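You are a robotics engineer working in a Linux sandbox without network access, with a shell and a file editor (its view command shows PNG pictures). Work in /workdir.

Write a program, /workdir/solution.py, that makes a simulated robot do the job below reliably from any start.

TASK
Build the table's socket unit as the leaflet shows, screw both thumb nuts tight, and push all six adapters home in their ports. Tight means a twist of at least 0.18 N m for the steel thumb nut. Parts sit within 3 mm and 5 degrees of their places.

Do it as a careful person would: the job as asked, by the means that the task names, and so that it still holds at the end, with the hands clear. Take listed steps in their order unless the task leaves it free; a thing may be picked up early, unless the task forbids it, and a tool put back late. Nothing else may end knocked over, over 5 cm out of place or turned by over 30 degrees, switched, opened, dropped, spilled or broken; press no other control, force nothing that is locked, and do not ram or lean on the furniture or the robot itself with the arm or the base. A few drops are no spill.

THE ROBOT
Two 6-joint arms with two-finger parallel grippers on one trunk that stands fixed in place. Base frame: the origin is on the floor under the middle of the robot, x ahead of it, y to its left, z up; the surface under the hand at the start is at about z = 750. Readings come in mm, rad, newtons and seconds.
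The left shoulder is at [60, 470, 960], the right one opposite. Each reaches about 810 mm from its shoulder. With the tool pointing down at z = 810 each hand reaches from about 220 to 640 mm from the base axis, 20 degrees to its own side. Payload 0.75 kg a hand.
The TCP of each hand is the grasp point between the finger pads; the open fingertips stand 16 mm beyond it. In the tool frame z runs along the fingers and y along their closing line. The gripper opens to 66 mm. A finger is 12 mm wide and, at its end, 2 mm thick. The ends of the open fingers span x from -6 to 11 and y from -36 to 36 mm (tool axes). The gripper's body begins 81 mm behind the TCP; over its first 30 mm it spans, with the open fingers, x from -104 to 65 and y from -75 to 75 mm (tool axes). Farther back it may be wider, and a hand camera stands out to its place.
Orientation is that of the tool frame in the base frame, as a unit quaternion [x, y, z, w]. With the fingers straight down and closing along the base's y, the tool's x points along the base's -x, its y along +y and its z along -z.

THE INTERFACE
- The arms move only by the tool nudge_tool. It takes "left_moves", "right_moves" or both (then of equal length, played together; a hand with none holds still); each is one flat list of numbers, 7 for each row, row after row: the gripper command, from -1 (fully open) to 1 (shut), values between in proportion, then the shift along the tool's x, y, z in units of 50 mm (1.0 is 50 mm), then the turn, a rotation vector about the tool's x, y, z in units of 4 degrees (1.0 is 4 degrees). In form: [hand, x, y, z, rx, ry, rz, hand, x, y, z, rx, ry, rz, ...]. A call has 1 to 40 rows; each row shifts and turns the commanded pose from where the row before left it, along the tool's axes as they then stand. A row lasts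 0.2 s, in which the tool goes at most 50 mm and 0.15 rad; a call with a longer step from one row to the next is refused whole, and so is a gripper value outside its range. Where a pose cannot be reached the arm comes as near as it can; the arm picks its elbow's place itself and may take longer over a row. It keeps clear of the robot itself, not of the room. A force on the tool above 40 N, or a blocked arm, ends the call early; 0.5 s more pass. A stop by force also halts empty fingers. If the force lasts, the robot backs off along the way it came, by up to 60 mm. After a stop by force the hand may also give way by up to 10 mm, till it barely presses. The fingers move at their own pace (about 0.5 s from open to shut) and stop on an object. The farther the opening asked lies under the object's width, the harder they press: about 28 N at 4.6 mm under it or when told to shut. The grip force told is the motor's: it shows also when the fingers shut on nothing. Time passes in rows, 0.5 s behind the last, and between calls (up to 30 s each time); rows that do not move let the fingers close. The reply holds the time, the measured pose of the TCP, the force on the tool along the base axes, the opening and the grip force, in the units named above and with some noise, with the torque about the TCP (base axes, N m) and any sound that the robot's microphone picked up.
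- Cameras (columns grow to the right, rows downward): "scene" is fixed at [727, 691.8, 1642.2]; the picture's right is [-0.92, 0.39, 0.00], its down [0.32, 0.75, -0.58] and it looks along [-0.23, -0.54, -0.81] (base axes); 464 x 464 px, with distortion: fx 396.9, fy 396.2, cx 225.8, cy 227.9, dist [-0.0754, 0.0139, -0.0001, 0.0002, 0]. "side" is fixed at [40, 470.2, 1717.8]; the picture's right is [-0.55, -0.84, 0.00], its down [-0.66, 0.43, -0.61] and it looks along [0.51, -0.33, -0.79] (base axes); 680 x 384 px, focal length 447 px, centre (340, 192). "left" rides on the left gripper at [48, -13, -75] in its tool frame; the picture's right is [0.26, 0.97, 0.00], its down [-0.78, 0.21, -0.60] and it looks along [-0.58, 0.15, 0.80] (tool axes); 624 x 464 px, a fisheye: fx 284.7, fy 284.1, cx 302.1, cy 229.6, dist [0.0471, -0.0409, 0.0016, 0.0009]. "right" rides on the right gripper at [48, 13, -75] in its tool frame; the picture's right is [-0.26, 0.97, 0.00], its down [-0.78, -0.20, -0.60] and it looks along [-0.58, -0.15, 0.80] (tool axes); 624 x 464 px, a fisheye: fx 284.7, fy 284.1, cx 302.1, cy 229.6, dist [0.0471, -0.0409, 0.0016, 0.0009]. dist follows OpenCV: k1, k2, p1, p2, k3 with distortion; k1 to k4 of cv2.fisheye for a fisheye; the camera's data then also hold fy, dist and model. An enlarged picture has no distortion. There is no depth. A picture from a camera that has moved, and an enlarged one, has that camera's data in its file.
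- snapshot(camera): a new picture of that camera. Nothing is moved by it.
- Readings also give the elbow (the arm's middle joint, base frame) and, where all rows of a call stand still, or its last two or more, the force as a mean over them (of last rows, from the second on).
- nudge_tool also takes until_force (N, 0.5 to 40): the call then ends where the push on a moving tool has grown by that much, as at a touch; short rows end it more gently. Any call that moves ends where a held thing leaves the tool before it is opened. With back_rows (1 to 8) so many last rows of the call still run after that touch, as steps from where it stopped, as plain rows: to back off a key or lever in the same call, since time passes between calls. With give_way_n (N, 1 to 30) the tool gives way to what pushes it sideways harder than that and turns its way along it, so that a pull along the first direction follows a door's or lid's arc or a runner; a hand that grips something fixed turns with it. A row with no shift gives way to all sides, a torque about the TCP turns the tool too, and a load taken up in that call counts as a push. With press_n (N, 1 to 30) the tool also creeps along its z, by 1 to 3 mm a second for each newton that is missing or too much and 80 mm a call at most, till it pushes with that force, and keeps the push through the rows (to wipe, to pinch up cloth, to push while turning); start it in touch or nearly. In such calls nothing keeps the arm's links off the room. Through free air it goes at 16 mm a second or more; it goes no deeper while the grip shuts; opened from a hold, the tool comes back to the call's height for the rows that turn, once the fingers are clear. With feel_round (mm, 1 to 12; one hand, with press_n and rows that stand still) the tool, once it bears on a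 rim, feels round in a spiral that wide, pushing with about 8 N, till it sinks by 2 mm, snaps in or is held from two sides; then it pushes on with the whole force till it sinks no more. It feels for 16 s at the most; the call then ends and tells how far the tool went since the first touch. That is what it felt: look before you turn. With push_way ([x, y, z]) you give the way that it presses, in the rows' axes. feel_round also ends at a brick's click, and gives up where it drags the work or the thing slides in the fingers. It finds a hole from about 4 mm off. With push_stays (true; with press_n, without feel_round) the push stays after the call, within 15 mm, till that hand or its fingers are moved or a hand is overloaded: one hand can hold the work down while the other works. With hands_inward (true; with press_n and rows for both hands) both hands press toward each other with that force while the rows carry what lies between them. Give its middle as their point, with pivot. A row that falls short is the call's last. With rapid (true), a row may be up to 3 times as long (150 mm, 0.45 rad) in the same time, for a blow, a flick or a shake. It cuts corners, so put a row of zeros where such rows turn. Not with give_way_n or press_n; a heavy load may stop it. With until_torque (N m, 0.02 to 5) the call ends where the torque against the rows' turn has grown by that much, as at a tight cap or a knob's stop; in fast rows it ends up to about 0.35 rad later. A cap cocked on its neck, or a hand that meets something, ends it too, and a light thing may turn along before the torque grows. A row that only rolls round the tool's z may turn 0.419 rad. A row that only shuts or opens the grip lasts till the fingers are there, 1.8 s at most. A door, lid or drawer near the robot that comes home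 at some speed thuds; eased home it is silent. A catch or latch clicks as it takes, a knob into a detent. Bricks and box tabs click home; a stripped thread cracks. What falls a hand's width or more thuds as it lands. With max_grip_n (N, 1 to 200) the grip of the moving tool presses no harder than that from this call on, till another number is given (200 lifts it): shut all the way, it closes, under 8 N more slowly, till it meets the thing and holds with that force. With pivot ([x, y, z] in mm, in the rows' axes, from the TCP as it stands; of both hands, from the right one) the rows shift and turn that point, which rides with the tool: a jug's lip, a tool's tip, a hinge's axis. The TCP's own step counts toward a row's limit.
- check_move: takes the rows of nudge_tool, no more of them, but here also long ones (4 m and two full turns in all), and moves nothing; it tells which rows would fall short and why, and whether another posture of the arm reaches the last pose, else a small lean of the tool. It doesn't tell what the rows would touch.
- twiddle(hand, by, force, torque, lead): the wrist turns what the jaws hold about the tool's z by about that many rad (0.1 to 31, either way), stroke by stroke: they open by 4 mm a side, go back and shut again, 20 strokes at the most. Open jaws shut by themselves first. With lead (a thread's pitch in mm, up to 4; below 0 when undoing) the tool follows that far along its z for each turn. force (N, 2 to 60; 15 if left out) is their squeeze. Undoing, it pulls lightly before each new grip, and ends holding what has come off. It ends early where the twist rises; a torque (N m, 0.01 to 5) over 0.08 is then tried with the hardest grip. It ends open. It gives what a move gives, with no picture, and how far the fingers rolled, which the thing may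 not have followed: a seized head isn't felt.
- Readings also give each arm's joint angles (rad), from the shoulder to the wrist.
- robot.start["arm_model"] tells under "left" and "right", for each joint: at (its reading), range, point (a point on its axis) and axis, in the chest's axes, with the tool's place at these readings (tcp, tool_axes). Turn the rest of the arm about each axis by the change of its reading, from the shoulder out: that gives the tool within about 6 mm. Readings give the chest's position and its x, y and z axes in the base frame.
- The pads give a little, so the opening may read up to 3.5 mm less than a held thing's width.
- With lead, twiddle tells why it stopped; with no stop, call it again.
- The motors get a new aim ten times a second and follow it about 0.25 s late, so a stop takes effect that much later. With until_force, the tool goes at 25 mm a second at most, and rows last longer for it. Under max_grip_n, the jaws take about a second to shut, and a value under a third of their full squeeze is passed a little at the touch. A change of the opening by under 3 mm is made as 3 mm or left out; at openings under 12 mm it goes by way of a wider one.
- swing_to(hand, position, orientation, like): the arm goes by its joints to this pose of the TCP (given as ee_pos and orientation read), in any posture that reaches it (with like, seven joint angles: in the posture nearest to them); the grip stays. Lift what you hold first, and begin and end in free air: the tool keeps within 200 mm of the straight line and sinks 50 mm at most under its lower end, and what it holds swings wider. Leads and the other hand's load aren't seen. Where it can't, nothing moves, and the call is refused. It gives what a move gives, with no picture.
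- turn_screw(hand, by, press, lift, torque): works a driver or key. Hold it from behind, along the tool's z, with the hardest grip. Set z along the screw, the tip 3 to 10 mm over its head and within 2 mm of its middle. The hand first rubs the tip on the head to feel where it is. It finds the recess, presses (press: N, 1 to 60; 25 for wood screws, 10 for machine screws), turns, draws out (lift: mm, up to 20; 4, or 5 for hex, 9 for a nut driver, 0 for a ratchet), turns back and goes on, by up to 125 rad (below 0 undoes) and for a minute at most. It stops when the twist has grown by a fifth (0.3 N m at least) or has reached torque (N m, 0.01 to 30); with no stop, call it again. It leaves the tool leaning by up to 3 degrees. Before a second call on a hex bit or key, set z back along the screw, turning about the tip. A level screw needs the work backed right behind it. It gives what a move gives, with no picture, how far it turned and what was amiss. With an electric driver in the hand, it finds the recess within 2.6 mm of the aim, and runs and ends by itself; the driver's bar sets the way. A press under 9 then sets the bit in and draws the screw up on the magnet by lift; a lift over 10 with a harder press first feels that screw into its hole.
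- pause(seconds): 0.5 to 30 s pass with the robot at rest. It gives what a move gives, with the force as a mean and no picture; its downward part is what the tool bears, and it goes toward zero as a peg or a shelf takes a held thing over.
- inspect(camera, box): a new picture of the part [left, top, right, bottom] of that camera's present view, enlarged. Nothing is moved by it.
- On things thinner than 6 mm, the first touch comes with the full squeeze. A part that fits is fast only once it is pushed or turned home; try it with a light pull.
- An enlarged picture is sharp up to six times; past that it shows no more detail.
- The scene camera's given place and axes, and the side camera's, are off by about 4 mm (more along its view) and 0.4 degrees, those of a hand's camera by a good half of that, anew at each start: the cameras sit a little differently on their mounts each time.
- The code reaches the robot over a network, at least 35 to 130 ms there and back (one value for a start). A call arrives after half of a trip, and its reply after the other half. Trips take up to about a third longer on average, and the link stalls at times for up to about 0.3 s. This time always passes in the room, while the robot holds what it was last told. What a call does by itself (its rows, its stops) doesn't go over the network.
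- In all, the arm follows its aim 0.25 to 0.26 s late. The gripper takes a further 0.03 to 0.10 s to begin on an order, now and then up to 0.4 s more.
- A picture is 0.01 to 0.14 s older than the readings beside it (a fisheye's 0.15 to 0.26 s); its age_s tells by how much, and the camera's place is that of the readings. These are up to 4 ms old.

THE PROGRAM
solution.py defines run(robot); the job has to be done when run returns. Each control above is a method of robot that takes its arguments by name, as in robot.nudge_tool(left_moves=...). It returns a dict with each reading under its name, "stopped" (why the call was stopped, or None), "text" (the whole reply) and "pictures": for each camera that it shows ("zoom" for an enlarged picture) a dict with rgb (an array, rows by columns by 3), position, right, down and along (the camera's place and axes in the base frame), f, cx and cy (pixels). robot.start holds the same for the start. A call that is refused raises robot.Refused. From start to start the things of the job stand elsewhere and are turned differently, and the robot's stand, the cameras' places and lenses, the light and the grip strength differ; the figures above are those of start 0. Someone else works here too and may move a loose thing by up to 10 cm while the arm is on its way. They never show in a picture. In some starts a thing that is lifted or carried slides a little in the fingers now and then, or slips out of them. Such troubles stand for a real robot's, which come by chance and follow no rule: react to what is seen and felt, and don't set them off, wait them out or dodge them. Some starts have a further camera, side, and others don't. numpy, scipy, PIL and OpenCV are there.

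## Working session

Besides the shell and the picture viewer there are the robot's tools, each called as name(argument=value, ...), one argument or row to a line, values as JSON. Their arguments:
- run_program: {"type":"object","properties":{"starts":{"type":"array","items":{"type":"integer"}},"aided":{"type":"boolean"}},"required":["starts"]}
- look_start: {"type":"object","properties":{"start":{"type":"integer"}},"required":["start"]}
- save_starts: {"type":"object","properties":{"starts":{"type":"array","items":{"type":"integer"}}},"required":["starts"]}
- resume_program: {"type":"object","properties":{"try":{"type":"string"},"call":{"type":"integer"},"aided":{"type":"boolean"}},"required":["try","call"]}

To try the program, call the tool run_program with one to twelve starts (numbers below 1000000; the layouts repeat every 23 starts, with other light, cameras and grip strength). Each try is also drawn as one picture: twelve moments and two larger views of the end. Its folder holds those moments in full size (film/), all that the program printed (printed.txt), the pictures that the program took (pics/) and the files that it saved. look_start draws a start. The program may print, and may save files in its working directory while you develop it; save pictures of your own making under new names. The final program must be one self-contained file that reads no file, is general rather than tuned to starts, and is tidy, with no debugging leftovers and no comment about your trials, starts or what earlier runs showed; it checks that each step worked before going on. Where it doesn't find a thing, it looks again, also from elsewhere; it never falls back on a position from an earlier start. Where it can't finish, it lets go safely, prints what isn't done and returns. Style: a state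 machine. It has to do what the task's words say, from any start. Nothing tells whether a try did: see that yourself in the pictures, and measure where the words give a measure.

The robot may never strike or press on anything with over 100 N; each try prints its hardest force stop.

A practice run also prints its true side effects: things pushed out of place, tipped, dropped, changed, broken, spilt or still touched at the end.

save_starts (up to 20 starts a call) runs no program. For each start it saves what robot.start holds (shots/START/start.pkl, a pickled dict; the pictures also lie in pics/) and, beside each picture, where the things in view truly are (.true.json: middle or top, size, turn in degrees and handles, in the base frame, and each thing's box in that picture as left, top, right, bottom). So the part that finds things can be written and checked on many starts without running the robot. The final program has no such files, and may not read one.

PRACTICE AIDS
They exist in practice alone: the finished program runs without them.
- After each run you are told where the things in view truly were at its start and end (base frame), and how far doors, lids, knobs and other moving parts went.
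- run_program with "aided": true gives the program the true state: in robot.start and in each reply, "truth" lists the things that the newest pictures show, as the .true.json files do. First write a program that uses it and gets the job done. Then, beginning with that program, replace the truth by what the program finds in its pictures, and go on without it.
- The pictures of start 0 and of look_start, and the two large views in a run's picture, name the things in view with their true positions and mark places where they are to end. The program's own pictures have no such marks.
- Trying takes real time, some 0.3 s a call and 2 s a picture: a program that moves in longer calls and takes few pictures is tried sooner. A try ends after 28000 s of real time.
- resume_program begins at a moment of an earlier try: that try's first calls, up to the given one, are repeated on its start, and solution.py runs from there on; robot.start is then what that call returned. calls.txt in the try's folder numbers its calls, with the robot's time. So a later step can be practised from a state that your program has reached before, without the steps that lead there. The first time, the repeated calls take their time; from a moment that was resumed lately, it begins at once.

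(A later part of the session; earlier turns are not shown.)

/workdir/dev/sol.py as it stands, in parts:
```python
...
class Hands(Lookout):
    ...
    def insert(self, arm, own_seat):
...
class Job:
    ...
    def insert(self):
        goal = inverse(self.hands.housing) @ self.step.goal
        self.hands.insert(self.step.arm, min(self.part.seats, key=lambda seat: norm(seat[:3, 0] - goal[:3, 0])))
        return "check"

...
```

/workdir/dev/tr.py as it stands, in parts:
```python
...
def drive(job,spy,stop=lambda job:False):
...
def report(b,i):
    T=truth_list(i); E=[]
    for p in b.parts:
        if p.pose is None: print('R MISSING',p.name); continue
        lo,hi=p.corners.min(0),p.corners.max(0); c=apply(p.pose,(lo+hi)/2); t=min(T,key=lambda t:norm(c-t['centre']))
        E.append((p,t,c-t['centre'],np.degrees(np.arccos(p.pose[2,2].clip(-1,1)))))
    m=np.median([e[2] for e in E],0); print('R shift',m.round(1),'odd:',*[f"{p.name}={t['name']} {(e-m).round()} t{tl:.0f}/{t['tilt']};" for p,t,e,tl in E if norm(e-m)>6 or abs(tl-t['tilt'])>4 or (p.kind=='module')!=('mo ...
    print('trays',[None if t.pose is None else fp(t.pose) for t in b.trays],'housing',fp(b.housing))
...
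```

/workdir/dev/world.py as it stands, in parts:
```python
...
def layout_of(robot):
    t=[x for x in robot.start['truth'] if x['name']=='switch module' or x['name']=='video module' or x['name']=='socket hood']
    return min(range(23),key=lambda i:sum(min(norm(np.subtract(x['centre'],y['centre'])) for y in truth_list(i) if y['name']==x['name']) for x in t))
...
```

```bash
cd /workdir/dev; python3 lg.py 023 +stroke +TIGHTEN +stop: +heard +TROUBLE +'nut sup' | grep -v "plug\|snap" | cut -c1-130 | head -120
```

```text
== 023_start0
502.2 #74 right nut sup 0.71 n 74 moved [-5.7 3.7 -0.5] [0.4 0 5.7] T[420 -290 766] y-90 t0
540.4 #80 right nut sup 0.76 n 72 moved [0.9 0.2 -0.6] [0.3 0.3 -4.4] T[515 -92 807] y-147 t0
540.4 [355] TIGHTEN right nut
557.8 stroke 16 q5 0.1 tool [506.3 -88.5 817.3] M [-0.0 0.0 0.0] F [-7 -6 6]
568.3 stroke 16 q5 0.1 tool [503.1 -88.8 814.8] M [0.1 -0.4 0.0] F [-23 -21 -4]
579.1 stroke 16 q5 0.1 tool [504.8 -89.7 815.5] M [0.0 -0.1 0.0] F [-23 -19 -3]
589.9 stroke 16 q5 0.1 tool [507.5 -88.2 820.4] M [-0.2 0.4 0.0] F [12 10 14]
600.5 stroke 16 q5 0.1 tool [503.7 -89.3 813.3] M [-0.2 0.2 0.0] F [15 12 -4]
611.1 stroke 16 q5 0.1 tool [505 -90.7 816.1] M [-0.2 0.3 0.0] F [3 3 0]
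621.3 stroke 16 q5 0.1 tool [508.6 -88.8 819.9] M [-0.2 0.2 0.0] F [17 16 10]
632.1 stroke 16 q5 0.1 tool [502.7 -89.1 812.4] M [-0.0 0.2 0.0] F [2 2 -9]
653.5 #82 left nut sup 0.64 n 88 moved [-5.6 2.7 -1.9] [0.7 0.3 -12.4] T[456 -369 758] y175 t0
689.1 #84 left nut sup 0.71 n 87 moved [1.8 2.3 -3.3] [0.2 -1.2 2.9] T[329 -3 758] y11 t0
722.9 #90 left nut sup 0.70 n 88 moved [0.4 -1.9 -0.9] [0 0 12.4] T[516 191 807] y-77 t0
722.9 [449] TIGHTEN left nut
745.2 stroke 43 q5 -2.8 tool [505.5 196.1 815.8] M [-0.3 -0.1 0.1] F [-12 6 6]
769.1 stroke 43 q5 -2.8 tool [506.4 196.5 817] M [-0.1 -0.1 0.0] F [-5 2 9]
792 stroke 43 q5 -2.8 tool [503.6 197.1 817] M [-0.0 -0.0 0.0] F [1 0 -1]
814.3 stroke 43 q5 -2.8 tool [503.3 197 813.1] M [0.0 -0.0 0.0] F [7 -6 -8]
839.8 stroke 43 q5 -2.8 tool [510.4 195.7 816.8] M [-0.1 -0.2 0.0] F [3 -3 2]
862.7 stroke 43 q5 -2.8 tool [504.7 197 815] M [0.3 0.3 -0.0] F [1 -3 10]
887.2 stroke 43 q5 -2.8 tool [505.4 197.7 815.6] M [-0.0 0.3 0.0] F [10 -5 0]
904.5 stroke 43 q5 1.0 tool [495.2 185.6 816.3] M [-0.0 0.2 0.0] F [2 -1 0]
== 023_start15
213.9 TROUBLE the blue module isn't where it was
642.3 #79 right nut sup 0.71 n 87 moved [-5.9 1.1 2.8] [-0.6 -0.4 -10.1] T[420 -390 766] y-90 t0
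683.3 #85 right nut sup 0.71 n 85 moved [-1.4 -1.9 3.9] [1.3 0.2 7.3] T[515 -192 807] y104 t0
683.3 [392] TIGHTEN right nut
702.1 stroke 43 q5 2.8 tool [510.2 -192.1 816.5] M [0.3 -0.2 -0.0] F [-3 -1 5]
724.6 stroke 43 q5 2.8 tool [509.4 -193.3 816.5] M [0.1 -0.1 0.0] F [-7 -4 5]
747.5 stroke 43 q5 2.8 tool [509.1 -193.5 815.9] M [0.3 -0.0 0.0] F [-2 -2 6]
770 stroke 43 q5 2.8 tool [510 -192.7 816.5] M [-0.0 0.1 0.0] F [0 1 6]
792.4 stroke 43 q5 2.8 tool [510 -192.2 817.6] M [0.0 -0.0 0.0] F [0 -1 0]
815.5 stroke 43 q5 2.8 tool [509.1 -193.6 816.6] M [0.0 -0.2 0.1] F [-5 -4 9]
837.3 stroke 43 q5 2.2 tool [506.6 -189.5 816.7] M [-0.1 -0.0 -0.1] F [1 2 1]
851.1 #87 left nut sup 0.71 n 80 moved [-5.5 -0.6 -2.5] [-0.2 -0.5 -6.3] T[665 -379 758] y0 t0
882.5 #89 left nut sup 0.68 n 77 moved [-2.7 -2.5 -3.0] [-0.8 -0.3 -10.5] T[321 -6 758] y4 t0
913.1 #95 left nut sup 0.63 n 75 moved [0.5 -1.1 -0.8] [0.2 -0.1 1] T[515 91 807] y45 t0
913.1 [491] TIGHTEN left nut
930.4 stroke 43 q5 -2.8 tool [509.9 92.8 816.6] M [0.3 0.2 -0.0] F [15 -14 10]
952.8 stroke 43 q5 -2.8 tool [505 94.2 815.5] M [0.4 0.1 0.0] F [18 -15 3]
975.2 stroke 43 q5 -2.8 tool [508 94.1 814.6] M [0.0 0.1 0.0] F [8 -7 -9]
999.7 stroke 43 q5 -2.8 tool [515 92.1 821.5] M [-0.1 -0.1 0.1] F [9 -8 4]
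1022.1 stroke 43 q5 -2.8 tool [510.3 93.9 817.1] M [-0.1 -0.4 0.0] F [-14 11 2]
1044.7 stroke 43 q5 -2.8 tool [511.2 93.6 817] M [0.1 -0.1 0.0] F [7 -8 6]
1067.4 stroke 43 q5 -2.8 tool [509 94.4 816.3] M [0.0 -0.1 0.0] F [-7 6 -5]
1088 stroke 43 q5 -0.2 tool [517.5 105.5 819] M [0.1 0.2 -0.0] F [16 -12 2]
== 023_start17
540.4 #74 right nut sup 0.66 n 87 moved [2.6 5.3 3.3] [-0.3 0.2 -3.2] T[420 -340 766] y-90 t0
582.8 #80 right nut sup 0.33 n 87 moved [-4.3 5.7 -0.5] [0.7 0.4 -9.5] T[513 -129 809] y110 t42
582.8 [359] TIGHTEN right nut
606.9 #82 left nut sup 0.74 n 78 moved [-2.3 4.1 -1.2] [0.3 0.6 -9] T[413 -66 758] y113 t0
646.2 #88 left nut sup 0.71 n 81 moved [-0.3 -0.6 -1.9] [0.6 -0.1 12.7] T[515 142 807] y72 t0
646.2 [397] TIGHTEN left nut
664.7 stroke 43 q5 -2.7 tool [511.1 147.7 814] M [-0.0 -0.1 0.0] F [-13 7 3]
687.7 stroke 43 q5 -2.7 tool [509.5 148.6 815.1] M [0.0 0.2 0.1] F [0 0 9]
710.4 stroke 43 q5 -2.7 tool [510.9 149.7 815.5] M [-0.1 -0.2 0.0] F [-8 6 -3]
733.1 stroke 43 q5 -2.7 tool [512.4 149.2 817.1] M [-0.0 -0.3 0.0] F [-13 9 3]
756 stroke 43 q5 -2.7 tool [509.7 149.6 817.5] M [-0.1 0.1 0.0] F [-3 2 0]
778.7 stroke 43 q5 -2.7 tool [510 149.1 814.5] M [-0.1 -0.1 0.1] F [1 0 -7]
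== 023_start5
273.4 TROUBLE the yellow module needs another grasp
427.9 TROUBLE the grey hood needs another grasp
429.6 TROUBLE no way was found to handle the grey hood
434.5 TROUBLE no way was found to handle the grey hood
434.5 TROUBLE no way was found to handle the grey hood
434.5 TROUBLE no way was found to handle the grey hood
434.5 TROUBLE no way was found to handle the grey hood
434.5 TROUBLE no way was found to handle the grey hood
434.5 TROUBLE no way was found to handle the grey hood
```

```bash
cd /workdir/dev; python3 - <<'E'
import pickle,numpy as np
np.set_printoptions(suppress=True,linewidth=170,precision=2)
for run,a,b in(('023_start15',440,456),('023_start17',434,446),('023_start0',496,508)):
    L=pickle.load(open(f'/workdir/runs/{run}/log.pkl','rb')); print(run)
    for n,name,kw,r in L:
        if a<=n<=b and 'time_s' in r and r['time_s']:
            h='left' if 'left_moves' in kw or kw.get('hand')=='left' else 'right'
            print(n,name,r['time_s'],h,r[h+'_joint angles'][-1],r[h+'_wrist_torque'],r[h+'_width'],r[h+'_grasp_force'],r['stopped'],r.get('heard'),len(kw.get(h+'_moves',[]))//7)
E
ls ../runs/023_start15; grep -i -B1 -A12 "nut" ../runs/023_start15/*.txt | grep -v "^../runs/023_start15/log" | head -40; ls ../runs | head -40
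```

```text
023_start15
440 nudge_tool 827.9 right -2.803 [0.06, -0.36, -0.04] 24.6 29.6 None None 1
441 nudge_tool 837.3 right 2.218 [-0.19, -0.01, -0.12] 24.4 30.2 stopped in row 40 (right hand): the torque grew by the amount asked; the commanded pose is now the measured one None 40
442 swing_to 838.1 right 2.215 [-0.26, 0.31, 0.0] 24.4 29.8 None None 0
443 nudge_tool 838.9 right 2.215 [-0.25, 0.19, -0.02] 35.3 0.0 None None 1
444 nudge_tool 839.7 right 2.215 [-0.22, 0.21, 0.01] 35.3 0.2 None None 1
445 nudge_tool 841.5 right 2.213 [0.12, -0.3, 0.03] 35.3 0.1 None None 6
446 nudge_tool 851.1 right -2.627 [-0.15, 0.18, -0.01] 48.3 0.1 None None 36
448 nudge_tool 852.5 right -2.499 [0.04, 0.16, -0.03] 48.3 0.0 None None 3
449 nudge_tool 853.8 right -2.487 [-0.01, 0.36, -0.06] 48.3 0.0 None None 4
450 nudge_tool 855.2 right -2.494 [-0.11, 0.24, -0.02] 48.3 0.1 None None 4
451 nudge_tool 856.4 right -2.496 [-0.11, 0.09, -0.02] 24.5 29.4 None None 1
452 nudge_tool 857.8 right -2.499 [0.02, -0.32, 0.08] 24.5 29.9 None None 4
453 nudge_tool 859.2 right -2.512 [-0.01, -0.31, 0.04] 24.5 29.8 None None 4
455 nudge_tool 864.2 right -1.665 [-0.27, 0.11, -0.02] 24.5 30.3 None None 17
456 nudge_tool 865.6 right -1.655 [-0.24, 0.14, -0.09] 24.5 29.5 None None 4
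023_start17
434 swing_to 756.8 left -2.78 [-0.05, -0.33, -0.01] 24.4 32.8 None None 0
435 nudge_tool 757.8 left -2.78 [0.01, -0.13, 0.0] 35.5 0.0 None None 1
436 nudge_tool 766.5 left 2.45 [-0.05, -0.13, -0.02] 35.5 0.0 None None 40
437 nudge_tool 767.8 left 2.847 [0.15, 0.16, -0.03] 35.5 0.0 None None 3
438 nudge_tool 768.8 left 2.847 [-0.03, 0.17, -0.04] 24.4 32.9 None None 1
439 nudge_tool 777.5 left -2.386 [0.28, 0.14, 0.02] 24.1 33.3 None None 40
440 nudge_tool 778.7 left -2.773 [-0.16, -0.13, 0.12] 24.1 32.6 None None 3
441 swing_to 779.5 left -2.775 [0.01, -0.23, 0.03] 24.1 33.5 None None 0
442 nudge_tool 780.6 left -2.775 [-0.06, -0.28, 0.0] 35.3 0.1 None None 1
443 nudge_tool 789.2 left 2.45 [-0.03, 0.02, 0.0] 35.3 0.0 None None 40
444 nudge_tool 790.5 left 2.847 [-0.18, -0.15, 0.05] 35.3 0.0 None None 3
445 nudge_tool 791.6 left 2.847 [-0.23, -0.15, 0.05] 0.0 25.0 None None 1
446 nudge_tool 792.6 left 2.847 [-0.21, -0.18, 0.03] 35.1 0.0 None None 1
023_start0
496 nudge_tool 874.4 left 2.766 [-0.11, -0.35, -0.03] 35.3 0.1 None None 3
497 nudge_tool 875.4 left 2.772 [0.2, 0.34, -0.1] 24.8 28.1 None None 1
498 nudge_tool 886.0 left -2.452 [-0.26, -0.01, 0.11] 24.5 28.1 None None 40
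499 nudge_tool 887.2 left -2.848 [-0.07, 0.31, 0.08] 24.5 27.4 None None 3
500 swing_to 888.0 left -2.848 [0.14, -0.2, -0.05] 24.5 28.1 None None 0
501 nudge_tool 889.0 left -2.848 [-0.05, -0.36, -0.04] 34.6 0.1 None None 1
502 nudge_tool 897.6 left 2.374 [0.18, 0.13, -0.11] 34.9 0.4 None None 40
503 nudge_tool 898.9 left 2.773 [-0.1, 0.02, 0.04] 34.6 0.1 None None 3
504 nudge_tool 900.2 left 2.772 [-0.25, -0.19, 0.0] 24.1 28.3 None None 1
505 nudge_tool 904.5 left 1.094 [-0.01, 0.22, 0.02] 0.0 21.9 stopped in row 13 (left hand): the held thing left the tool; the commanded pose is now the measured one None 40
506 swing_to 905.3 left 1.093 [0.24, 0.22, -0.08] 0.0 21.4 None None 0
507 nudge_tool 906.3 left 1.093 [0.05, -0.07, -0.09] 34.2 0.1 None None 1
508 nudge_tool 907.1 left 1.093 [0.11, 0.02, -0.04] 34.6 0.0 None None 1
calls.txt
ck
film
film.png
log.pkl
log.txt
pics
pics.pkl
printed.txt
solution.py
--
002_start1
004_start4
005_start0
006_start0
007_start13
007_start5
007_start7
008_start5
009_start13
010_start0
010_start2
010_start4
011_start0
011_start2
011_start4
012_start2
013_start12
013_start17
013_start5
014_start17
015_start17
016_start17
016_start4
017_start17
018_start17
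019_start17
019_start4
020_start17
021_start0
021_start17
021_start5
021_start7
022_start7
023_start0
023_start15
023_start17
023_start5
024_start48
024_start53
024_start55
```

```bash
cd /workdir/dev; (python3 lg.py 023_start17 556 583; python3 lg.py 023_start17 628 646;  python3 lg.py 023_start15 660 683; python3 lg.py 023_start15 895 913; python3 lg.py 023_start0 515 540; python3 lg.py 023_start0 700 722 ) | grep "==\|press\|feel\|went\|seat" | cut -c1-110
```

```text
== 023_start17
558.9 seat rel [0.5 0 30.4] r[-0.3 0.1 0.2]
566 press 3 rel [4.1 -1.1 17.7] r[-0.6 -0.5 -0.1] F [-1 0 9]
572.6 ! went [-1.1 3.4 -6] | stop: it sank and bears again or is held from two sides; the
572.6 feel rel [8.1 0 11.8] r[-1.1 -1.0 1.2] F [0 2 10]
575.4 press 4 rel [8.6 0.9 11] r[-0.8 -0.9 0.8] F [-10 -5 7]
577.2 press 4 rel [8.9 1.3 10.7] r[-0.8 -0.9 0.9] F [2 4 9]
577.2 seat rel [8.8 1.4 10.8] r[-0.7 -0.9 0.9]
== 023_start17
629.8 seat rel [0.7 0 29.6] r[0.1 -0.6 -0.0]
637 press 3 rel [-0.2 0.9 11.7] r[0.1 0.1 0.0] F [-6 2 4]
638.8 press 4 rel [-0.5 0.6 5.8] r[-0.0 0.1 -0.2] F [3 -1 6]
640.7 press 4 rel [-0.6 0.3 5.7] r[-0.3 0.4 -0.1] F [2 1 12]
640.7 seat rel [-0.5 0.2 4.1] r[0.3 -1.3 -0.2]
== 023_start15
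666.8 press 3 rel [0.7 -0.3 19] r[-0.2 -0.2 0.0] F [-8 -6 12]
675.7 ! went [-0.5 -3 -11.7] | stop: it sank and bears again or is held from two sides; th
675.7 feel rel [-2.3 0.3 7.4] r[-0.6 -0.7 0.7] F [1 1 10]
678.2 press 4 rel [-2.3 0.3 7.2] r[-0.0 -0.2 0.2] F [-11 -9 10]
678.2 seat rel [-2.8 0.2 9.2] r[-0.5 0.0 0.2]
== 023_start15
895.3 seat rel [0.8 0 30.2] r[1.1 -1.0 0.6]
902.4 press 3 rel [1.1 1 14.7] r[-0.1 -0.1 -0.0] F [4 -3 8]
905.5 ! went [-0.5 -1.5 -10.9] | stop: it sank and bears again or is held from two sides; the
905.5 feel rel [-0.1 0.1 3.9] r[0.2 -0.0 -0.2] F [-3 2 8]
908.1 press 4 rel [0.3 -0.2 3.8] r[-0.1 0.0 -0.1] F [-2 1 10]
908.1 seat rel [0.1 -0.9 4.7] r[0.9 0.0 -0.2]
== 023_start0
517.1 seat rel [2.3 0.7 28.5] r[-1.2 1.3 0.0]
524 press 3 rel [-0.4 -0.4 15.3] r[-0.1 0.1 0.0] F [-1 -1 9]
530.7 ! went [-0.6 -2.8 -10.7] | stop: it sank and bears again or is held from two sides; th
530.7 feel rel [1.2 1.8 4.7] r[-0.3 0.5 -0.2] F [0 0 10]
533.3 press 4 rel [1.2 1.2 3.4] r[-0.1 -0.0 0.2] F [-14 -11 11]
535.1 press 4 rel [1.1 1.2 3.4] r[-0.1 -0.0 0.2] F [-11 -9 12]
535.1 seat rel [0.5 1.1 5] r[2 -1.5 0.7]
== 023_start0
703.1 seat rel [-0.2 -1 31.8] r[0.4 1.2 -0.0]
710.1 press 3 rel [0.1 -0.6 15.5] r[-0.0 -0.2 0.3] F [6 -4 11]
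715 ! went [1.5 -2 -11.3] | stop: it sank and bears again or is held from two sides; the c
715 feel rel [2 0.5 4.1] r[-0.3 -0.0 0.0] F [-2 1 10]
717.6 press 4 rel [2 0.6 3.8] r[-0.0 -0.3 0.2] F [6 -5 9]
717.6 seat rel [2.2 0.8 4.1] r[0.1 -0.6 0.2]
```

```bash
cd /workdir; cat > dev/whole.py <<'E'
import sys; sys.path.insert(0,'/workdir/dev')
from tr import *
@logged
def run(robot):
    spy=Spy(robot); job=Job(spy); drive(job,spy,lambda j:j.state=='choose')
    if robot.start.get('truth'): report(job.hands,layout_of(spy))
    drive(job,spy)
E
cp dev/whole.py solution.py; sed -i 's/^    if robot.start.get/    if robot.start.get/' solution.py
```

```text
(no output)
```

run_program(
  starts=[81,82,83,84,85,86,87,88,89,90,91],
  aided=true,
)

```text
start 81: the program ran to its end; ended at 3473 s after 2493 calls; force stops 0; side effects: none; picture: runs/026_start81/film.png
truly, at the start (base frame, mm): switch module middle [682.0, 429.0, 772.0], turned -165.0 degrees; mains module middle [420.0, 445.0, 776.0], turned -90.0 degrees; mains module middle [418.0, 238.0, 771.0], turned -108.0 degrees; data module middle [600.0, 460.0, 776.0], turned -90.0 degrees; video module middle [392.0, 73.0, 771.0], turned 38.0 degrees; network module middle [370.0, 160.0, 771.0], turned 133.0 degrees; audio module middle [600.0, 405.0, 776.0], turned -90.0 degrees; socket hood middle [617.0, 101.0, 760.0], turned -86.0 degrees; charger middle [493.0, -321.0, 761.0], turned 113.0 degrees; charger middle [395.0, -79.0, 763.0], turned 24.0 degrees; memory stick middle [500.0, -155.0, 790.0], turned -90.0 degrees; video receiver middle [555.0, -245.0, 795.0], turned -90.0 degrees; network adapter middle [605.0, -245.0, 788.0], turned -90.0 degrees; audio receiver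 middle [555.0, -155.0, 786.0], turned -90.0 degrees; steel thumb nut middle [391.0, 16.0, 758.0], turned -83.0 degrees; steel thumb nut middle [420.0, -240.0, 766.0], turned -90.0 degrees
truly, at the end (base frame, mm): switch module middle [513.0, 206.0, 780.0], turned 88.0 degrees; mains module middle [512.0, 167.0, 779.0], turned 88.0 degrees; mains module middle [510.0, 118.0, 779.0], turned 88.0 degrees; data module middle [509.0, 78.0, 779.0], turned -92.0 degrees; video module middle [508.0, 47.0, 779.0], turned -92.0 degrees; network module middle [507.0, 17.0, 779.0], turned -92.0 degrees; audio module middle [505.0, -14.0, 779.0], turned -92.0 degrees; socket hood middle [509.0, 97.0, 783.0], turned -92.0 degrees; charger middle [512.0, 167.0, 812.0], turned 88.0 degrees; charger middle [510.0, 118.0, 812.0], turned 88.0 degrees; memory stick middle [509.0, 79.0, 816.0], turned -92.0 degrees; video receiver middle [508.0, 47.0, 820.0], turned -92.0 degrees; network adapter middle [507.0, 17.0, 814.0], turned -92.0 degrees; audio receiver middle [505.0, -14.0, 811.0], turned -92.0 degrees; steel thumb nut middle [504.0, -46.0, 801.0], turned -61.0 degrees; steel thumb nut middle [515.0, 238.0, 801.0], turned -36.0 degrees

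start 82: the program ran to its end; ended at 549 s after 362 calls; force stops 0; side effects: none; picture: runs/026_start82/film.png
truly, at the start (base frame, mm): switch module middle [603.0, 430.0, 772.0], turned -97.0 degrees; mains module middle [420.0, 345.0, 776.0], turned -90.0 degrees; mains module middle [510.0, 255.0, 776.0], turned -90.0 degrees; data module middle [600.0, 360.0, 776.0], turned -90.0 degrees; video module middle [474.0, 421.0, 771.0], turned -149.0 degrees; network module middle [773.0, 333.0, 771.0], turned -48.0 degrees; audio module middle [600.0, 305.0, 776.0], turned -90.0 degrees; socket hood middle [608.0, 5.0, 760.0], turned -89.0 degrees; charger middle [721.0, -308.0, 761.0], turned -77.0 degrees; charger middle [391.0, -385.0, 769.0], turned 58.0 degrees; memory stick middle [500.0, -255.0, 790.0], turned -90.0 degrees; video receiver middle [555.0, -345.0, 795.0], turned -90.0 degrees; network adapter middle [605.0, -345.0, 788.0], turned -90.0 degrees; audio receiver middle [555.0, -255.0, 786.0], turned -90.0 degrees; steel thumb nut middle [448.0, -289.0, 766.0], turned -124.0 degrees; steel thumb nut middle [420.0, -340.0, 766.0], turned -90.0 degrees
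truly, at the end (base frame, mm): switch module middle [516.0, 110.0, 780.0], turned 90.0 degrees; mains module middle [516.0, 70.0, 779.0], turned 91.0 degrees; mains module middle [516.0, 21.0, 779.0], turned -90.0 degrees; data module middle [516.0, -19.0, 779.0], turned -90.0 degrees; video module middle [516.0, -49.0, 779.0], turned 90.0 degrees; network module middle [814.0, 303.0, 764.0], turned -160.0 degrees; audio module middle [600.0, 305.0, 776.0], turned -90.0 degrees; socket hood middle [608.0, 5.0, 760.0], turned -89.0 degrees; charger middle [721.0, -308.0, 761.0], turned -77.0 degrees; charger middle [391.0, -385.0, 769.0], turned 58.0 degrees; memory stick middle [500.0, -255.0, 790.0], turned -90.0 degrees; video receiver middle [555.0, -345.0, 795.0], turned -90.0 degrees; network adapter middle [605.0, -345.0, 788.0], turned -90.0 degrees; audio receiver middle [555.0, -255.0, 786.0], turned -90.0 degrees; steel thumb nut middle [448.0, -289.0, 766.0], turned -124.0 degrees; steel thumb nut middle [420.0, -340.0, 766.0], turned -90.0 degrees

start 83: the program ran to its end; ended at 546 s after 377 calls; force stops 0; side effects: none; picture: runs/026_start83/film.png
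truly, at the start (base frame, mm): switch module middle [650.0, 350.0, 777.0], turned -90.0 degrees; mains module middle [470.0, 445.0, 776.0], turned -90.0 degrees; mains module middle [458.0, 159.0, 771.0], turned -30.0 degrees; data module middle [650.0, 460.0, 776.0], turned -90.0 degrees; video module middle [736.0, 392.0, 771.0], turned 36.0 degrees; network module middle [623.0, 524.0, 771.0], turned 95.0 degrees; audio module middle [650.0, 405.0, 776.0], turned -90.0 degrees; socket hood middle [665.0, 100.0, 760.0], turned -90.0 degrees; charger middle [455.0, 53.0, 761.0], turned 128.0 degrees; charger middle [538.0, -324.0, 761.0], turned 96.0 degrees; memory stick middle [550.0, -155.0, 790.0], turned -90.0 degrees; video receiver middle [605.0, -245.0, 795.0], turned -90.0 degrees; network adapter middle [655.0, -245.0, 788.0], turned -90.0 degrees; audio receiver middle [605.0, -155.0, 786.0], turned -90.0 degrees; steel thumb nut middle [436.0, -52.0, 758.0], turned 179.0 degrees; steel thumb nut middle [470.0, -240.0, 766.0], turned -90.0 degrees
truly, at the end (base frame, mm): switch module middle [565.0, 210.0, 780.0], turned -90.0 degrees; mains module middle [565.0, 171.0, 779.0], turned 90.0 degrees; mains module middle [565.0, 122.0, 779.0], turned -90.0 degrees; data module middle [566.0, 82.0, 779.0], turned -90.0 degrees; video module middle [566.0, 51.0, 779.0], turned -90.0 degrees; network module middle [623.0, 524.0, 771.0], turned 95.0 degrees; audio module middle [647.0, 405.0, 776.0], turned -89.0 degrees; socket hood middle [665.0, 100.0, 760.0], turned -90.0 degrees; charger middle [455.0, 53.0, 761.0], turned 128.0 degrees; charger middle [538.0, -324.0, 761.0], turned 96.0 degrees; memory stick middle [550.0, -155.0, 790.0], turned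 -90.0 degrees; video receiver middle [605.0, -245.0, 795.0], turned -90.0 degrees; network adapter middle [655.0, -245.0, 788.0], turned -90.0 degrees; audio receiver middle [605.0, -155.0, 786.0], turned -90.0 degrees; steel thumb nut middle [436.0, -52.0, 758.0], turned 179.0 degrees; steel thumb nut middle [470.0, -240.0, 766.0], turned -90.0 degrees

start 84: the program ran to its end; ended at 349 s after 218 calls; force stops 0; side effects: none; picture: runs/026_start84/film.png
truly, at the start (base frame, mm): switch module middle [406.0, 22.0, 772.0], turned 122.0 degrees; mains module middle [420.0, 295.0, 776.0], turned -90.0 degrees; mains module middle [727.0, 246.0, 771.0], turned 139.0 degrees; data module middle [600.0, 310.0, 776.0], turned -90.0 degrees; video module middle [559.0, 142.0, 771.0], turned -91.0 degrees; network module middle [510.0, 300.0, 776.0], turned -90.0 degrees; audio module middle [600.0, 255.0, 776.0], turned -90.0 degrees; socket hood middle [607.0, -64.0, 760.0], turned -90.0 degrees; charger middle [420.0, -212.0, 761.0], turned -96.0 degrees; charger middle [374.0, -120.0, 761.0], turned 20.0 degrees; memory stick middle [500.0, -305.0, 790.0], turned -90.0 degrees; video receiver middle [555.0, -395.0, 795.0], turned -90.0 degrees; network adapter middle [605.0, -395.0, 788.0], turned -90.0 degrees; audio receiver middle [555.0, -305.0, 786.0], turned -90.0 degrees; steel thumb nut middle [665.0, -379.0, 758.0], turned 0.0 degrees; steel thumb nut middle [420.0, -390.0, 766.0], turned -90.0 degrees
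truly, at the end (base frame, mm): switch module middle [515.0, 61.0, 780.0], turned 90.0 degrees; mains module middle [515.0, 20.0, 779.0], turned 90.0 degrees; mains module middle [784.0, 219.0, 771.0], turned 144.0 degrees; data module middle [600.0, 310.0, 776.0], turned -90.0 degrees; video module middle [559.0, 142.0, 771.0], turned -91.0 degrees; network module middle [510.0, 300.0, 776.0], turned -90.0 degrees; audio module middle [600.0, 255.0, 776.0], turned -90.0 degrees; socket hood middle [607.0, -64.0, 760.0], turned -90.0 degrees; charger middle [420.0, -212.0, 761.0], turned -96.0 degrees; charger middle [374.0, -120.0, 761.0], turned 20.0 degrees; memory stick middle [500.0, -305.0, 790.0], turned -90.0 degrees; video receiver middle [555.0, -395.0, 795.0], turned -90.0 degrees; network adapter middle [605.0, -395.0, 788.0], turned -90.0 degrees; audio receiver middle [555.0, -305.0, 786.0], turned -90.0 degrees; steel thumb nut middle [665.0, -379.0, 758.0], turned 0.0 degrees; steel thumb nut middle [420.0, -390.0, 766.0], turned -90.0 degrees

start 85: the program ran to its end; ended at 3575 s after 2199 calls; force stops 0; side effects: none; picture: runs/026_start85/film.png
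truly, at the start (base frame, mm): switch module middle [400.0, 418.0, 772.0], turned 44.0 degrees; mains module middle [420.0, 345.0, 776.0], turned -90.0 degrees; mains module middle [736.0, 297.0, 771.0], turned -150.0 degrees; data module middle [600.0, 360.0, 776.0], turned -90.0 degrees; video module middle [383.0, 180.0, 771.0], turned 77.0 degrees; network module middle [394.0, 107.0, 771.0], turned 25.0 degrees; audio module middle [600.0, 305.0, 776.0], turned -90.0 degrees; socket hood middle [615.0, 0.0, 760.0], turned -90.0 degrees; charger middle [486.0, -411.0, 761.0], turned -94.0 degrees; charger middle [738.0, -294.0, 761.0], turned -146.0 degrees; memory stick middle [500.0, -255.0, 790.0], turned -90.0 degrees; video receiver middle [555.0, -345.0, 795.0], turned -90.0 degrees; network adapter middle [605.0, -345.0, 788.0], turned -90.0 degrees; audio receiver middle [555.0, -255.0, 786.0], turned -90.0 degrees; steel thumb nut middle [416.0, -129.0, 758.0], turned -146.0 degrees; steel thumb nut middle [420.0, -340.0, 766.0], turned -90.0 degrees
truly, at the end (base frame, mm): switch module middle [512.0, 110.0, 780.0], turned 91.0 degrees; mains module middle [513.0, 71.0, 779.0], turned 91.0 degrees; mains module middle [514.0, 22.0, 779.0], turned 91.0 degrees; data module middle [515.0, -18.0, 779.0], turned -89.0 degrees; video module middle [515.0, -49.0, 779.0], turned 91.0 degrees; network module middle [516.0, -79.0, 779.0], turned 91.0 degrees; audio module middle [517.0, -110.0, 779.0], turned -89.0 degrees; socket hood middle [515.0, 1.0, 783.0], turned -89.0 degrees; charger middle [486.0, -411.0, 761.0], turned -94.0 degrees; charger middle [738.0, -294.0, 761.0], turned -146.0 degrees; memory stick middle [499.0, -255.0, 790.0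], turned -90.0 degrees; video receiver middle [554.0, -345.0, 795.0], turned -90.0 degrees; network adapter middle [604.0, -345.0, 788.0], turned -90.0 degrees; audio receiver middle [554.0, -255.0, 786.0], turned -90.0 degrees; steel thumb nut middle [511.0, 142.0, 801.0], turned 113.0 degrees; steel thumb nut middle [517.0, -142.0, 801.0], turned -136.0 degrees

start 86: the program ran to its end; ended at 2425 s after 1453 calls; force stops 0; side effects: none; picture: runs/026_start86/film.png
truly, at the start (base frame, mm): switch module middle [568.0, 416.0, 772.0], turned -99.0 degrees; mains module middle [420.0, 345.0, 776.0], turned -90.0 degrees; mains module middle [401.0, 32.0, 771.0], turned -56.0 degrees; data module middle [600.0, 360.0, 776.0], turned -90.0 degrees; video module middle [378.0, 143.0, 771.0], turned 130.0 degrees; network module middle [691.0, 361.0, 771.0], turned 45.0 degrees; audio module middle [600.0, 305.0, 776.0], turned -90.0 degrees; socket hood middle [621.0, 13.0, 760.0], turned -90.0 degrees; charger middle [711.0, -355.0, 761.0], turned -134.0 degrees; charger middle [372.0, -156.0, 761.0], turned -178.0 degrees; memory stick middle [500.0, -255.0, 790.0], turned -90.0 degrees; video receiver middle [555.0, -345.0, 795.0], turned -90.0 degrees; network adapter middle [605.0, -345.0, 788.0], turned -90.0 degrees; audio receiver middle [555.0, -255.0, 786.0], turned -90.0 degrees; steel thumb nut middle [413.0, -66.0, 758.0], turned 113.0 degrees; steel thumb nut middle [420.0, -340.0, 766.0], turned -90.0 degrees
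truly, at the end (base frame, mm): switch module middle [517.0, 110.0, 780.0], turned 89.0 degrees; mains module middle [516.0, 70.0, 779.0], turned 89.0 degrees; mains module middle [515.0, 21.0, 779.0], turned -90.0 degrees; data module middle [516.0, -18.0, 779.0], turned -90.0 degrees; video module middle [515.0, -49.0, 779.0], turned 90.0 degrees; network module middle [515.0, -80.0, 779.0], turned 90.0 degrees; audio module middle [515.0, -111.0, 779.0], turned -90.0 degrees; socket hood middle [516.0, -1.0, 783.0], turned -91.0 degrees; charger middle [516.0, 71.0, 812.0], turned 89.0 degrees; charger middle [515.0, 22.0, 812.0], turned 90.0 degrees; memory stick middle [516.0, -18.0, 815.0], turned -90.0 degrees; video receiver middle [516.0, -49.0, 821.0], turned -91.0 degrees; network adapter middle [515.0, -80.0, 814.0], turned -91.0 degrees; audio receiver middle [515.0, -111.0, 811.0], turned -91.0 degrees; steel thumb nut middle [515.0, -142.0, 801.0], turned -60.0 degrees; steel thumb nut middle [517.0, 142.0, 801.0], turned -37.0 degrees

start 87: the program ran to its end; ended at 1025 s after 628 calls; force stops 0; side effects: none; picture: runs/026_start87/film.png
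truly, at the start (base frame, mm): switch module middle [425.0, 65.0, 772.0], turned 95.0 degrees; mains module middle [420.0, 345.0, 776.0], turned -90.0 degrees; mains module middle [690.0, 260.0, 771.0], turned -92.0 degrees; data module middle [600.0, 360.0, 776.0], turned -90.0 degrees; video module middle [382.0, -46.0, 771.0], turned 110.0 degrees; network module middle [744.0, 385.0, 771.0], turned -172.0 degrees; audio module middle [600.0, 305.0, 776.0], turned -90.0 degrees; socket hood middle [621.0, 30.0, 760.0], turned -89.0 degrees; charger middle [509.0, -414.0, 761.0], turned -91.0 degrees; charger middle [746.0, -339.0, 761.0], turned -66.0 degrees; memory stick middle [500.0, -255.0, 790.0], turned -90.0 degrees; video receiver middle [555.0, -345.0, 795.0], turned -90.0 degrees; network adapter middle [605.0, -345.0, 788.0], turned -90.0 degrees; audio receiver middle [555.0, -255.0, 786.0], turned -90.0 degrees; steel thumb nut middle [391.0, -98.0, 758.0], turned -103.0 degrees; steel thumb nut middle [420.0, -340.0, 766.0], turned -90.0 degrees
truly, at the end (base frame, mm): switch module middle [515.0, 110.0, 780.0], turned 90.0 degrees; mains module middle [515.0, 71.0, 779.0], turned 90.0 degrees; mains module middle [515.0, 22.0, 779.0], turned 90.0 degrees; data module middle [515.0, -18.0, 779.0], turned -90.0 degrees; video module middle [515.0, -49.0, 779.0], turned 90.0 degrees; network module middle [515.0, -80.0, 779.0], turned 90.0 degrees; audio module middle [515.0, -110.0, 779.0], turned -90.0 degrees; socket hood middle [297.0, -104.0, 760.0], turned -90.0 degrees; charger middle [509.0, -414.0, 761.0], turned -91.0 degrees; charger middle [746.0, -339.0, 761.0], turned -66.0 degrees; memory stick middle [500.0, -255.0, 790.0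], turned -90.0 degrees; video receiver middle [555.0, -345.0, 795.0], turned -90.0 degrees; network adapter middle [605.0, -345.0, 788.0], turned -90.0 degrees; audio receiver middle [555.0, -255.0, 786.0], turned -90.0 degrees; steel thumb nut middle [391.0, -98.0, 758.0], turned -103.0 degrees; steel thumb nut middle [420.0, -340.0, 766.0], turned -90.0 degrees

start 88: the program ran to its end; ended at 3552 s after 2239 calls; force stops 0; side effects: none; picture: runs/026_start88/film.png
truly, at the start (base frame, mm): switch module middle [389.0, 161.0, 772.0], turned -97.0 degrees; mains module middle [420.0, 345.0, 776.0], turned -90.0 degrees; mains module middle [696.0, 310.0, 771.0], turned -67.0 degrees; data module middle [600.0, 360.0, 776.0], turned -90.0 degrees; video module middle [568.0, 416.0, 771.0], turned 92.0 degrees; network module middle [510.0, 350.0, 776.0], turned -90.0 degrees; audio module middle [600.0, 305.0, 776.0], turned -90.0 degrees; socket hood middle [615.0, 0.0, 760.0], turned -90.0 degrees; charger middle [689.0, -288.0, 761.0], turned -171.0 degrees; charger middle [390.0, 28.0, 761.0], turned -137.0 degrees; memory stick middle [500.0, -255.0, 790.0], turned -90.0 degrees; video receiver middle [555.0, -345.0, 795.0], turned -90.0 degrees; network adapter middle [605.0, -345.0, 788.0], turned -90.0 degrees; audio receiver middle [555.0, -255.0, 786.0], turned -90.0 degrees; steel thumb nut middle [700.0, -405.0, 758.0], turned 155.0 degrees; steel thumb nut middle [420.0, -340.0, 766.0], turned -90.0 degrees
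truly, at the end (base frame, mm): switch module middle [516.0, 110.0, 780.0], turned 90.0 degrees; mains module middle [517.0, 70.0, 779.0], turned 90.0 degrees; mains module middle [517.0, 22.0, 779.0], turned -90.0 degrees; data module middle [517.0, -18.0, 779.0], turned -90.0 degrees; video module middle [517.0, -49.0, 779.0], turned 90.0 degrees; network module middle [517.0, -79.0, 779.0], turned -90.0 degrees; audio module middle [518.0, -110.0, 779.0], turned -90.0 degrees; socket hood middle [517.0, 0.0, 783.0], turned -90.0 degrees; charger middle [689.0, -288.0, 761.0], turned -171.0 degrees; charger middle [390.0, 28.0, 761.0], turned -137.0 degrees; memory stick middle [501.0, -254.0, 790.0], turned -91.0 degrees; video receiver middle [555.0, -344.0, 795.0], turned -91.0 degrees; network adapter middle [605.0, -345.0, 788.0], turned -91.0 degrees; audio receiver middle [556.0, -255.0, 786.0], turned -91.0 degrees; steel thumb nut middle [700.0, -405.0, 758.0], turned 155.0 degrees; steel thumb nut middle [517.0, -142.0, 801.0], turned -152.0 degrees

start 89: the program ran to its end; ended at 3175 s after 1918 calls; force stops 1, the hardest at 40 N; side effects: none; picture: runs/026_start89/film.png
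truly, at the start (base frame, mm): switch module middle [600.0, 200.0, 777.0], turned -90.0 degrees; mains module middle [420.0, 295.0, 776.0], turned -90.0 degrees; mains module middle [540.0, 364.0, 771.0], turned -89.0 degrees; data module middle [600.0, 310.0, 776.0], turned -90.0 degrees; video module middle [401.0, 63.0, 771.0], turned -8.0 degrees; network module middle [744.0, 211.0, 771.0], turned 104.0 degrees; audio module middle [600.0, 255.0, 776.0], turned -90.0 degrees; socket hood middle [625.0, -51.0, 760.0], turned -88.0 degrees; charger middle [398.0, -300.0, 769.0], turned -165.0 degrees; charger middle [383.0, -449.0, 765.0], turned -178.0 degrees; memory stick middle [503.0, -301.0, 790.0], turned -91.0 degrees; video receiver middle [557.0, -392.0, 795.0], turned -91.0 degrees; network adapter middle [607.0, -393.0, 788.0], turned -91.0 degrees; audio receiver middle [558.0, -302.0, 786.0], turned -91.0 degrees; steel thumb nut middle [423.0, -205.0, 758.0], turned -128.0 degrees; steel thumb nut middle [422.0, -385.0, 766.0], turned -91.0 degrees
truly, at the end (base frame, mm): switch module middle [500.0, 68.0, 780.0], turned -87.0 degrees; mains module middle [503.0, 28.0, 779.0], turned 93.0 degrees; mains module middle [505.0, -21.0, 779.0], turned -87.0 degrees; data module middle [508.0, -60.0, 779.0], turned -87.0 degrees; video module middle [509.0, -91.0, 779.0], turned 93.0 degrees; network module middle [510.0, -122.0, 779.0], turned -87.0 degrees; audio module middle [512.0, -152.0, 779.0], turned -87.0 degrees; socket hood middle [506.0, -43.0, 783.0], turned -87.0 degrees; charger middle [398.0, -300.0, 769.0], turned -165.0 degrees; charger middle [383.0, -449.0, 765.0], turned -178.0 degrees; memory stick middle [503.0, -301.0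, 790.0], turned -91.0 degrees; video receiver middle [556.0, -392.0, 795.0], turned -91.0 degrees; network adapter middle [606.0, -393.0, 788.0], turned -91.0 degrees; audio receiver middle [558.0, -302.0, 786.0], turned -91.0 degrees; steel thumb nut middle [498.0, 100.0, 801.0], turned -75.0 degrees; steel thumb nut middle [514.0, -184.0, 801.0], turned -68.0 degrees

start 90: the program ran to its end; ended at 3194 s after 1931 calls; force stops 0; side effects: none; picture: runs/026_start90/film.png
truly, at the start (base frame, mm): switch module middle [600.0, 250.0, 777.0], turned -90.0 degrees; mains module middle [420.0, 345.0, 776.0], turned -90.0 degrees; mains module middle [384.0, 158.0, 771.0], turned 94.0 degrees; data module middle [600.0, 360.0, 776.0], turned -90.0 degrees; video module middle [381.0, -85.0, 771.0], turned -104.0 degrees; network module middle [688.0, 309.0, 771.0], turned -95.0 degrees; audio module middle [600.0, 305.0, 776.0], turned -90.0 degrees; socket hood middle [613.0, 5.0, 760.0], turned -89.0 degrees; charger middle [540.0, -441.0, 761.0], turned -128.0 degrees; charger middle [719.0, -350.0, 761.0], turned -2.0 degrees; memory stick middle [500.0, -255.0, 790.0], turned -90.0 degrees; video receiver middle [555.0, -345.0, 795.0], turned -90.0 degrees; network adapter middle [605.0, -345.0, 788.0], turned -90.0 degrees; audio receiver middle [555.0, -255.0, 786.0], turned -90.0 degrees; steel thumb nut middle [384.0, -414.0, 758.0], turned -71.0 degrees; steel thumb nut middle [420.0, -340.0, 766.0], turned -90.0 degrees
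truly, at the end (base frame, mm): switch module middle [514.0, 110.0, 780.0], turned -90.0 degrees; mains module middle [514.0, 70.0, 779.0], turned 90.0 degrees; mains module middle [514.0, 21.0, 779.0], turned -90.0 degrees; data module middle [514.0, -19.0, 779.0], turned -90.0 degrees; video module middle [514.0, -50.0, 779.0], turned -90.0 degrees; network module middle [514.0, -80.0, 779.0], turned -90.0 degrees; audio module middle [514.0, -111.0, 779.0], turned -90.0 degrees; socket hood middle [514.0, -2.0, 783.0], turned -90.0 degrees; charger middle [540.0, -441.0, 761.0], turned -128.0 degrees; charger middle [719.0, -350.0, 761.0], turned -2.0 degrees; memory stick middle [500.0, -255.0, 790.0], turned -90.0 degrees; video receiver middle [555.0, -345.0, 795.0], turned -90.0 degrees; network adapter middle [605.0, -345.0, 788.0], turned -90.0 degrees; audio receiver middle [555.0, -255.0, 786.0], turned -90.0 degrees; steel thumb nut middle [384.0, -414.0, 758.0], turned -71.0 degrees; steel thumb nut middle [420.0, -340.0, 766.0], turned -90.0 degrees

start 91: the program ran to its end; ended at 3056 s after 1557 calls; force stops 0; side effects: none; picture: runs/026_start91/film.png
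truly, at the start (base frame, mm): switch module middle [749.0, 297.0, 772.0], turned 180.0 degrees; mains module middle [420.0, 345.0, 776.0], turned -90.0 degrees; mains module middle [510.0, 255.0, 776.0], turned -90.0 degrees; data module middle [600.0, 360.0, 776.0], turned -90.0 degrees; video module middle [443.0, 414.0, 771.0], turned -105.0 degrees; network module middle [629.0, 424.0, 771.0], turned 36.0 degrees; audio module middle [600.0, 305.0, 776.0], turned -90.0 degrees; socket hood middle [615.0, 0.0, 760.0], turned -90.0 degrees; charger middle [373.0, -393.0, 766.0], turned -178.0 degrees; charger middle [394.0, -160.0, 761.0], turned 87.0 degrees; memory stick middle [500.0, -255.0, 790.0], turned -90.0 degrees; video receiver middle [555.0, -345.0, 795.0], turned -90.0 degrees; network adapter middle [605.0, -345.0, 788.0], turned -90.0 degrees; audio receiver middle [555.0, -255.0, 786.0], turned -90.0 degrees; steel thumb nut middle [373.0, -66.0, 758.0], turned 13.0 degrees; steel thumb nut middle [420.0, -340.0, 766.0], turned -90.0 degrees
truly, at the end (base frame, mm): switch module middle [515.0, 110.0, 780.0], turned 90.0 degrees; mains module middle [515.0, 70.0, 779.0], turned 90.0 degrees; mains module middle [515.0, 22.0, 779.0], turned -90.0 degrees; data module middle [515.0, -18.0, 779.0], turned -89.0 degrees; video module middle [515.0, -49.0, 779.0], turned -90.0 degrees; network module middle [515.0, -80.0, 779.0], turned -90.0 degrees; audio module middle [601.0, 305.0, 776.0], turned -90.0 degrees; socket hood middle [615.0, 0.0, 760.0], turned -90.0 degrees; charger middle [373.0, -393.0, 766.0], turned -178.0 degrees; charger middle [394.0, -160.0, 761.0], turned 87.0 degrees; memory stick middle [500.0, -255.0, 790.0],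 turned -90.0 degrees; video receiver middle [555.0, -345.0, 795.0], turned -90.0 degrees; network adapter middle [605.0, -345.0, 788.0], turned -90.0 degrees; audio receiver middle [555.0, -255.0, 786.0], turned -90.0 degrees; steel thumb nut middle [373.0, -66.0, 758.0], turned 13.0 degrees; steel thumb nut middle [420.0, -340.0, 766.0], turned -90.0 degrees
```

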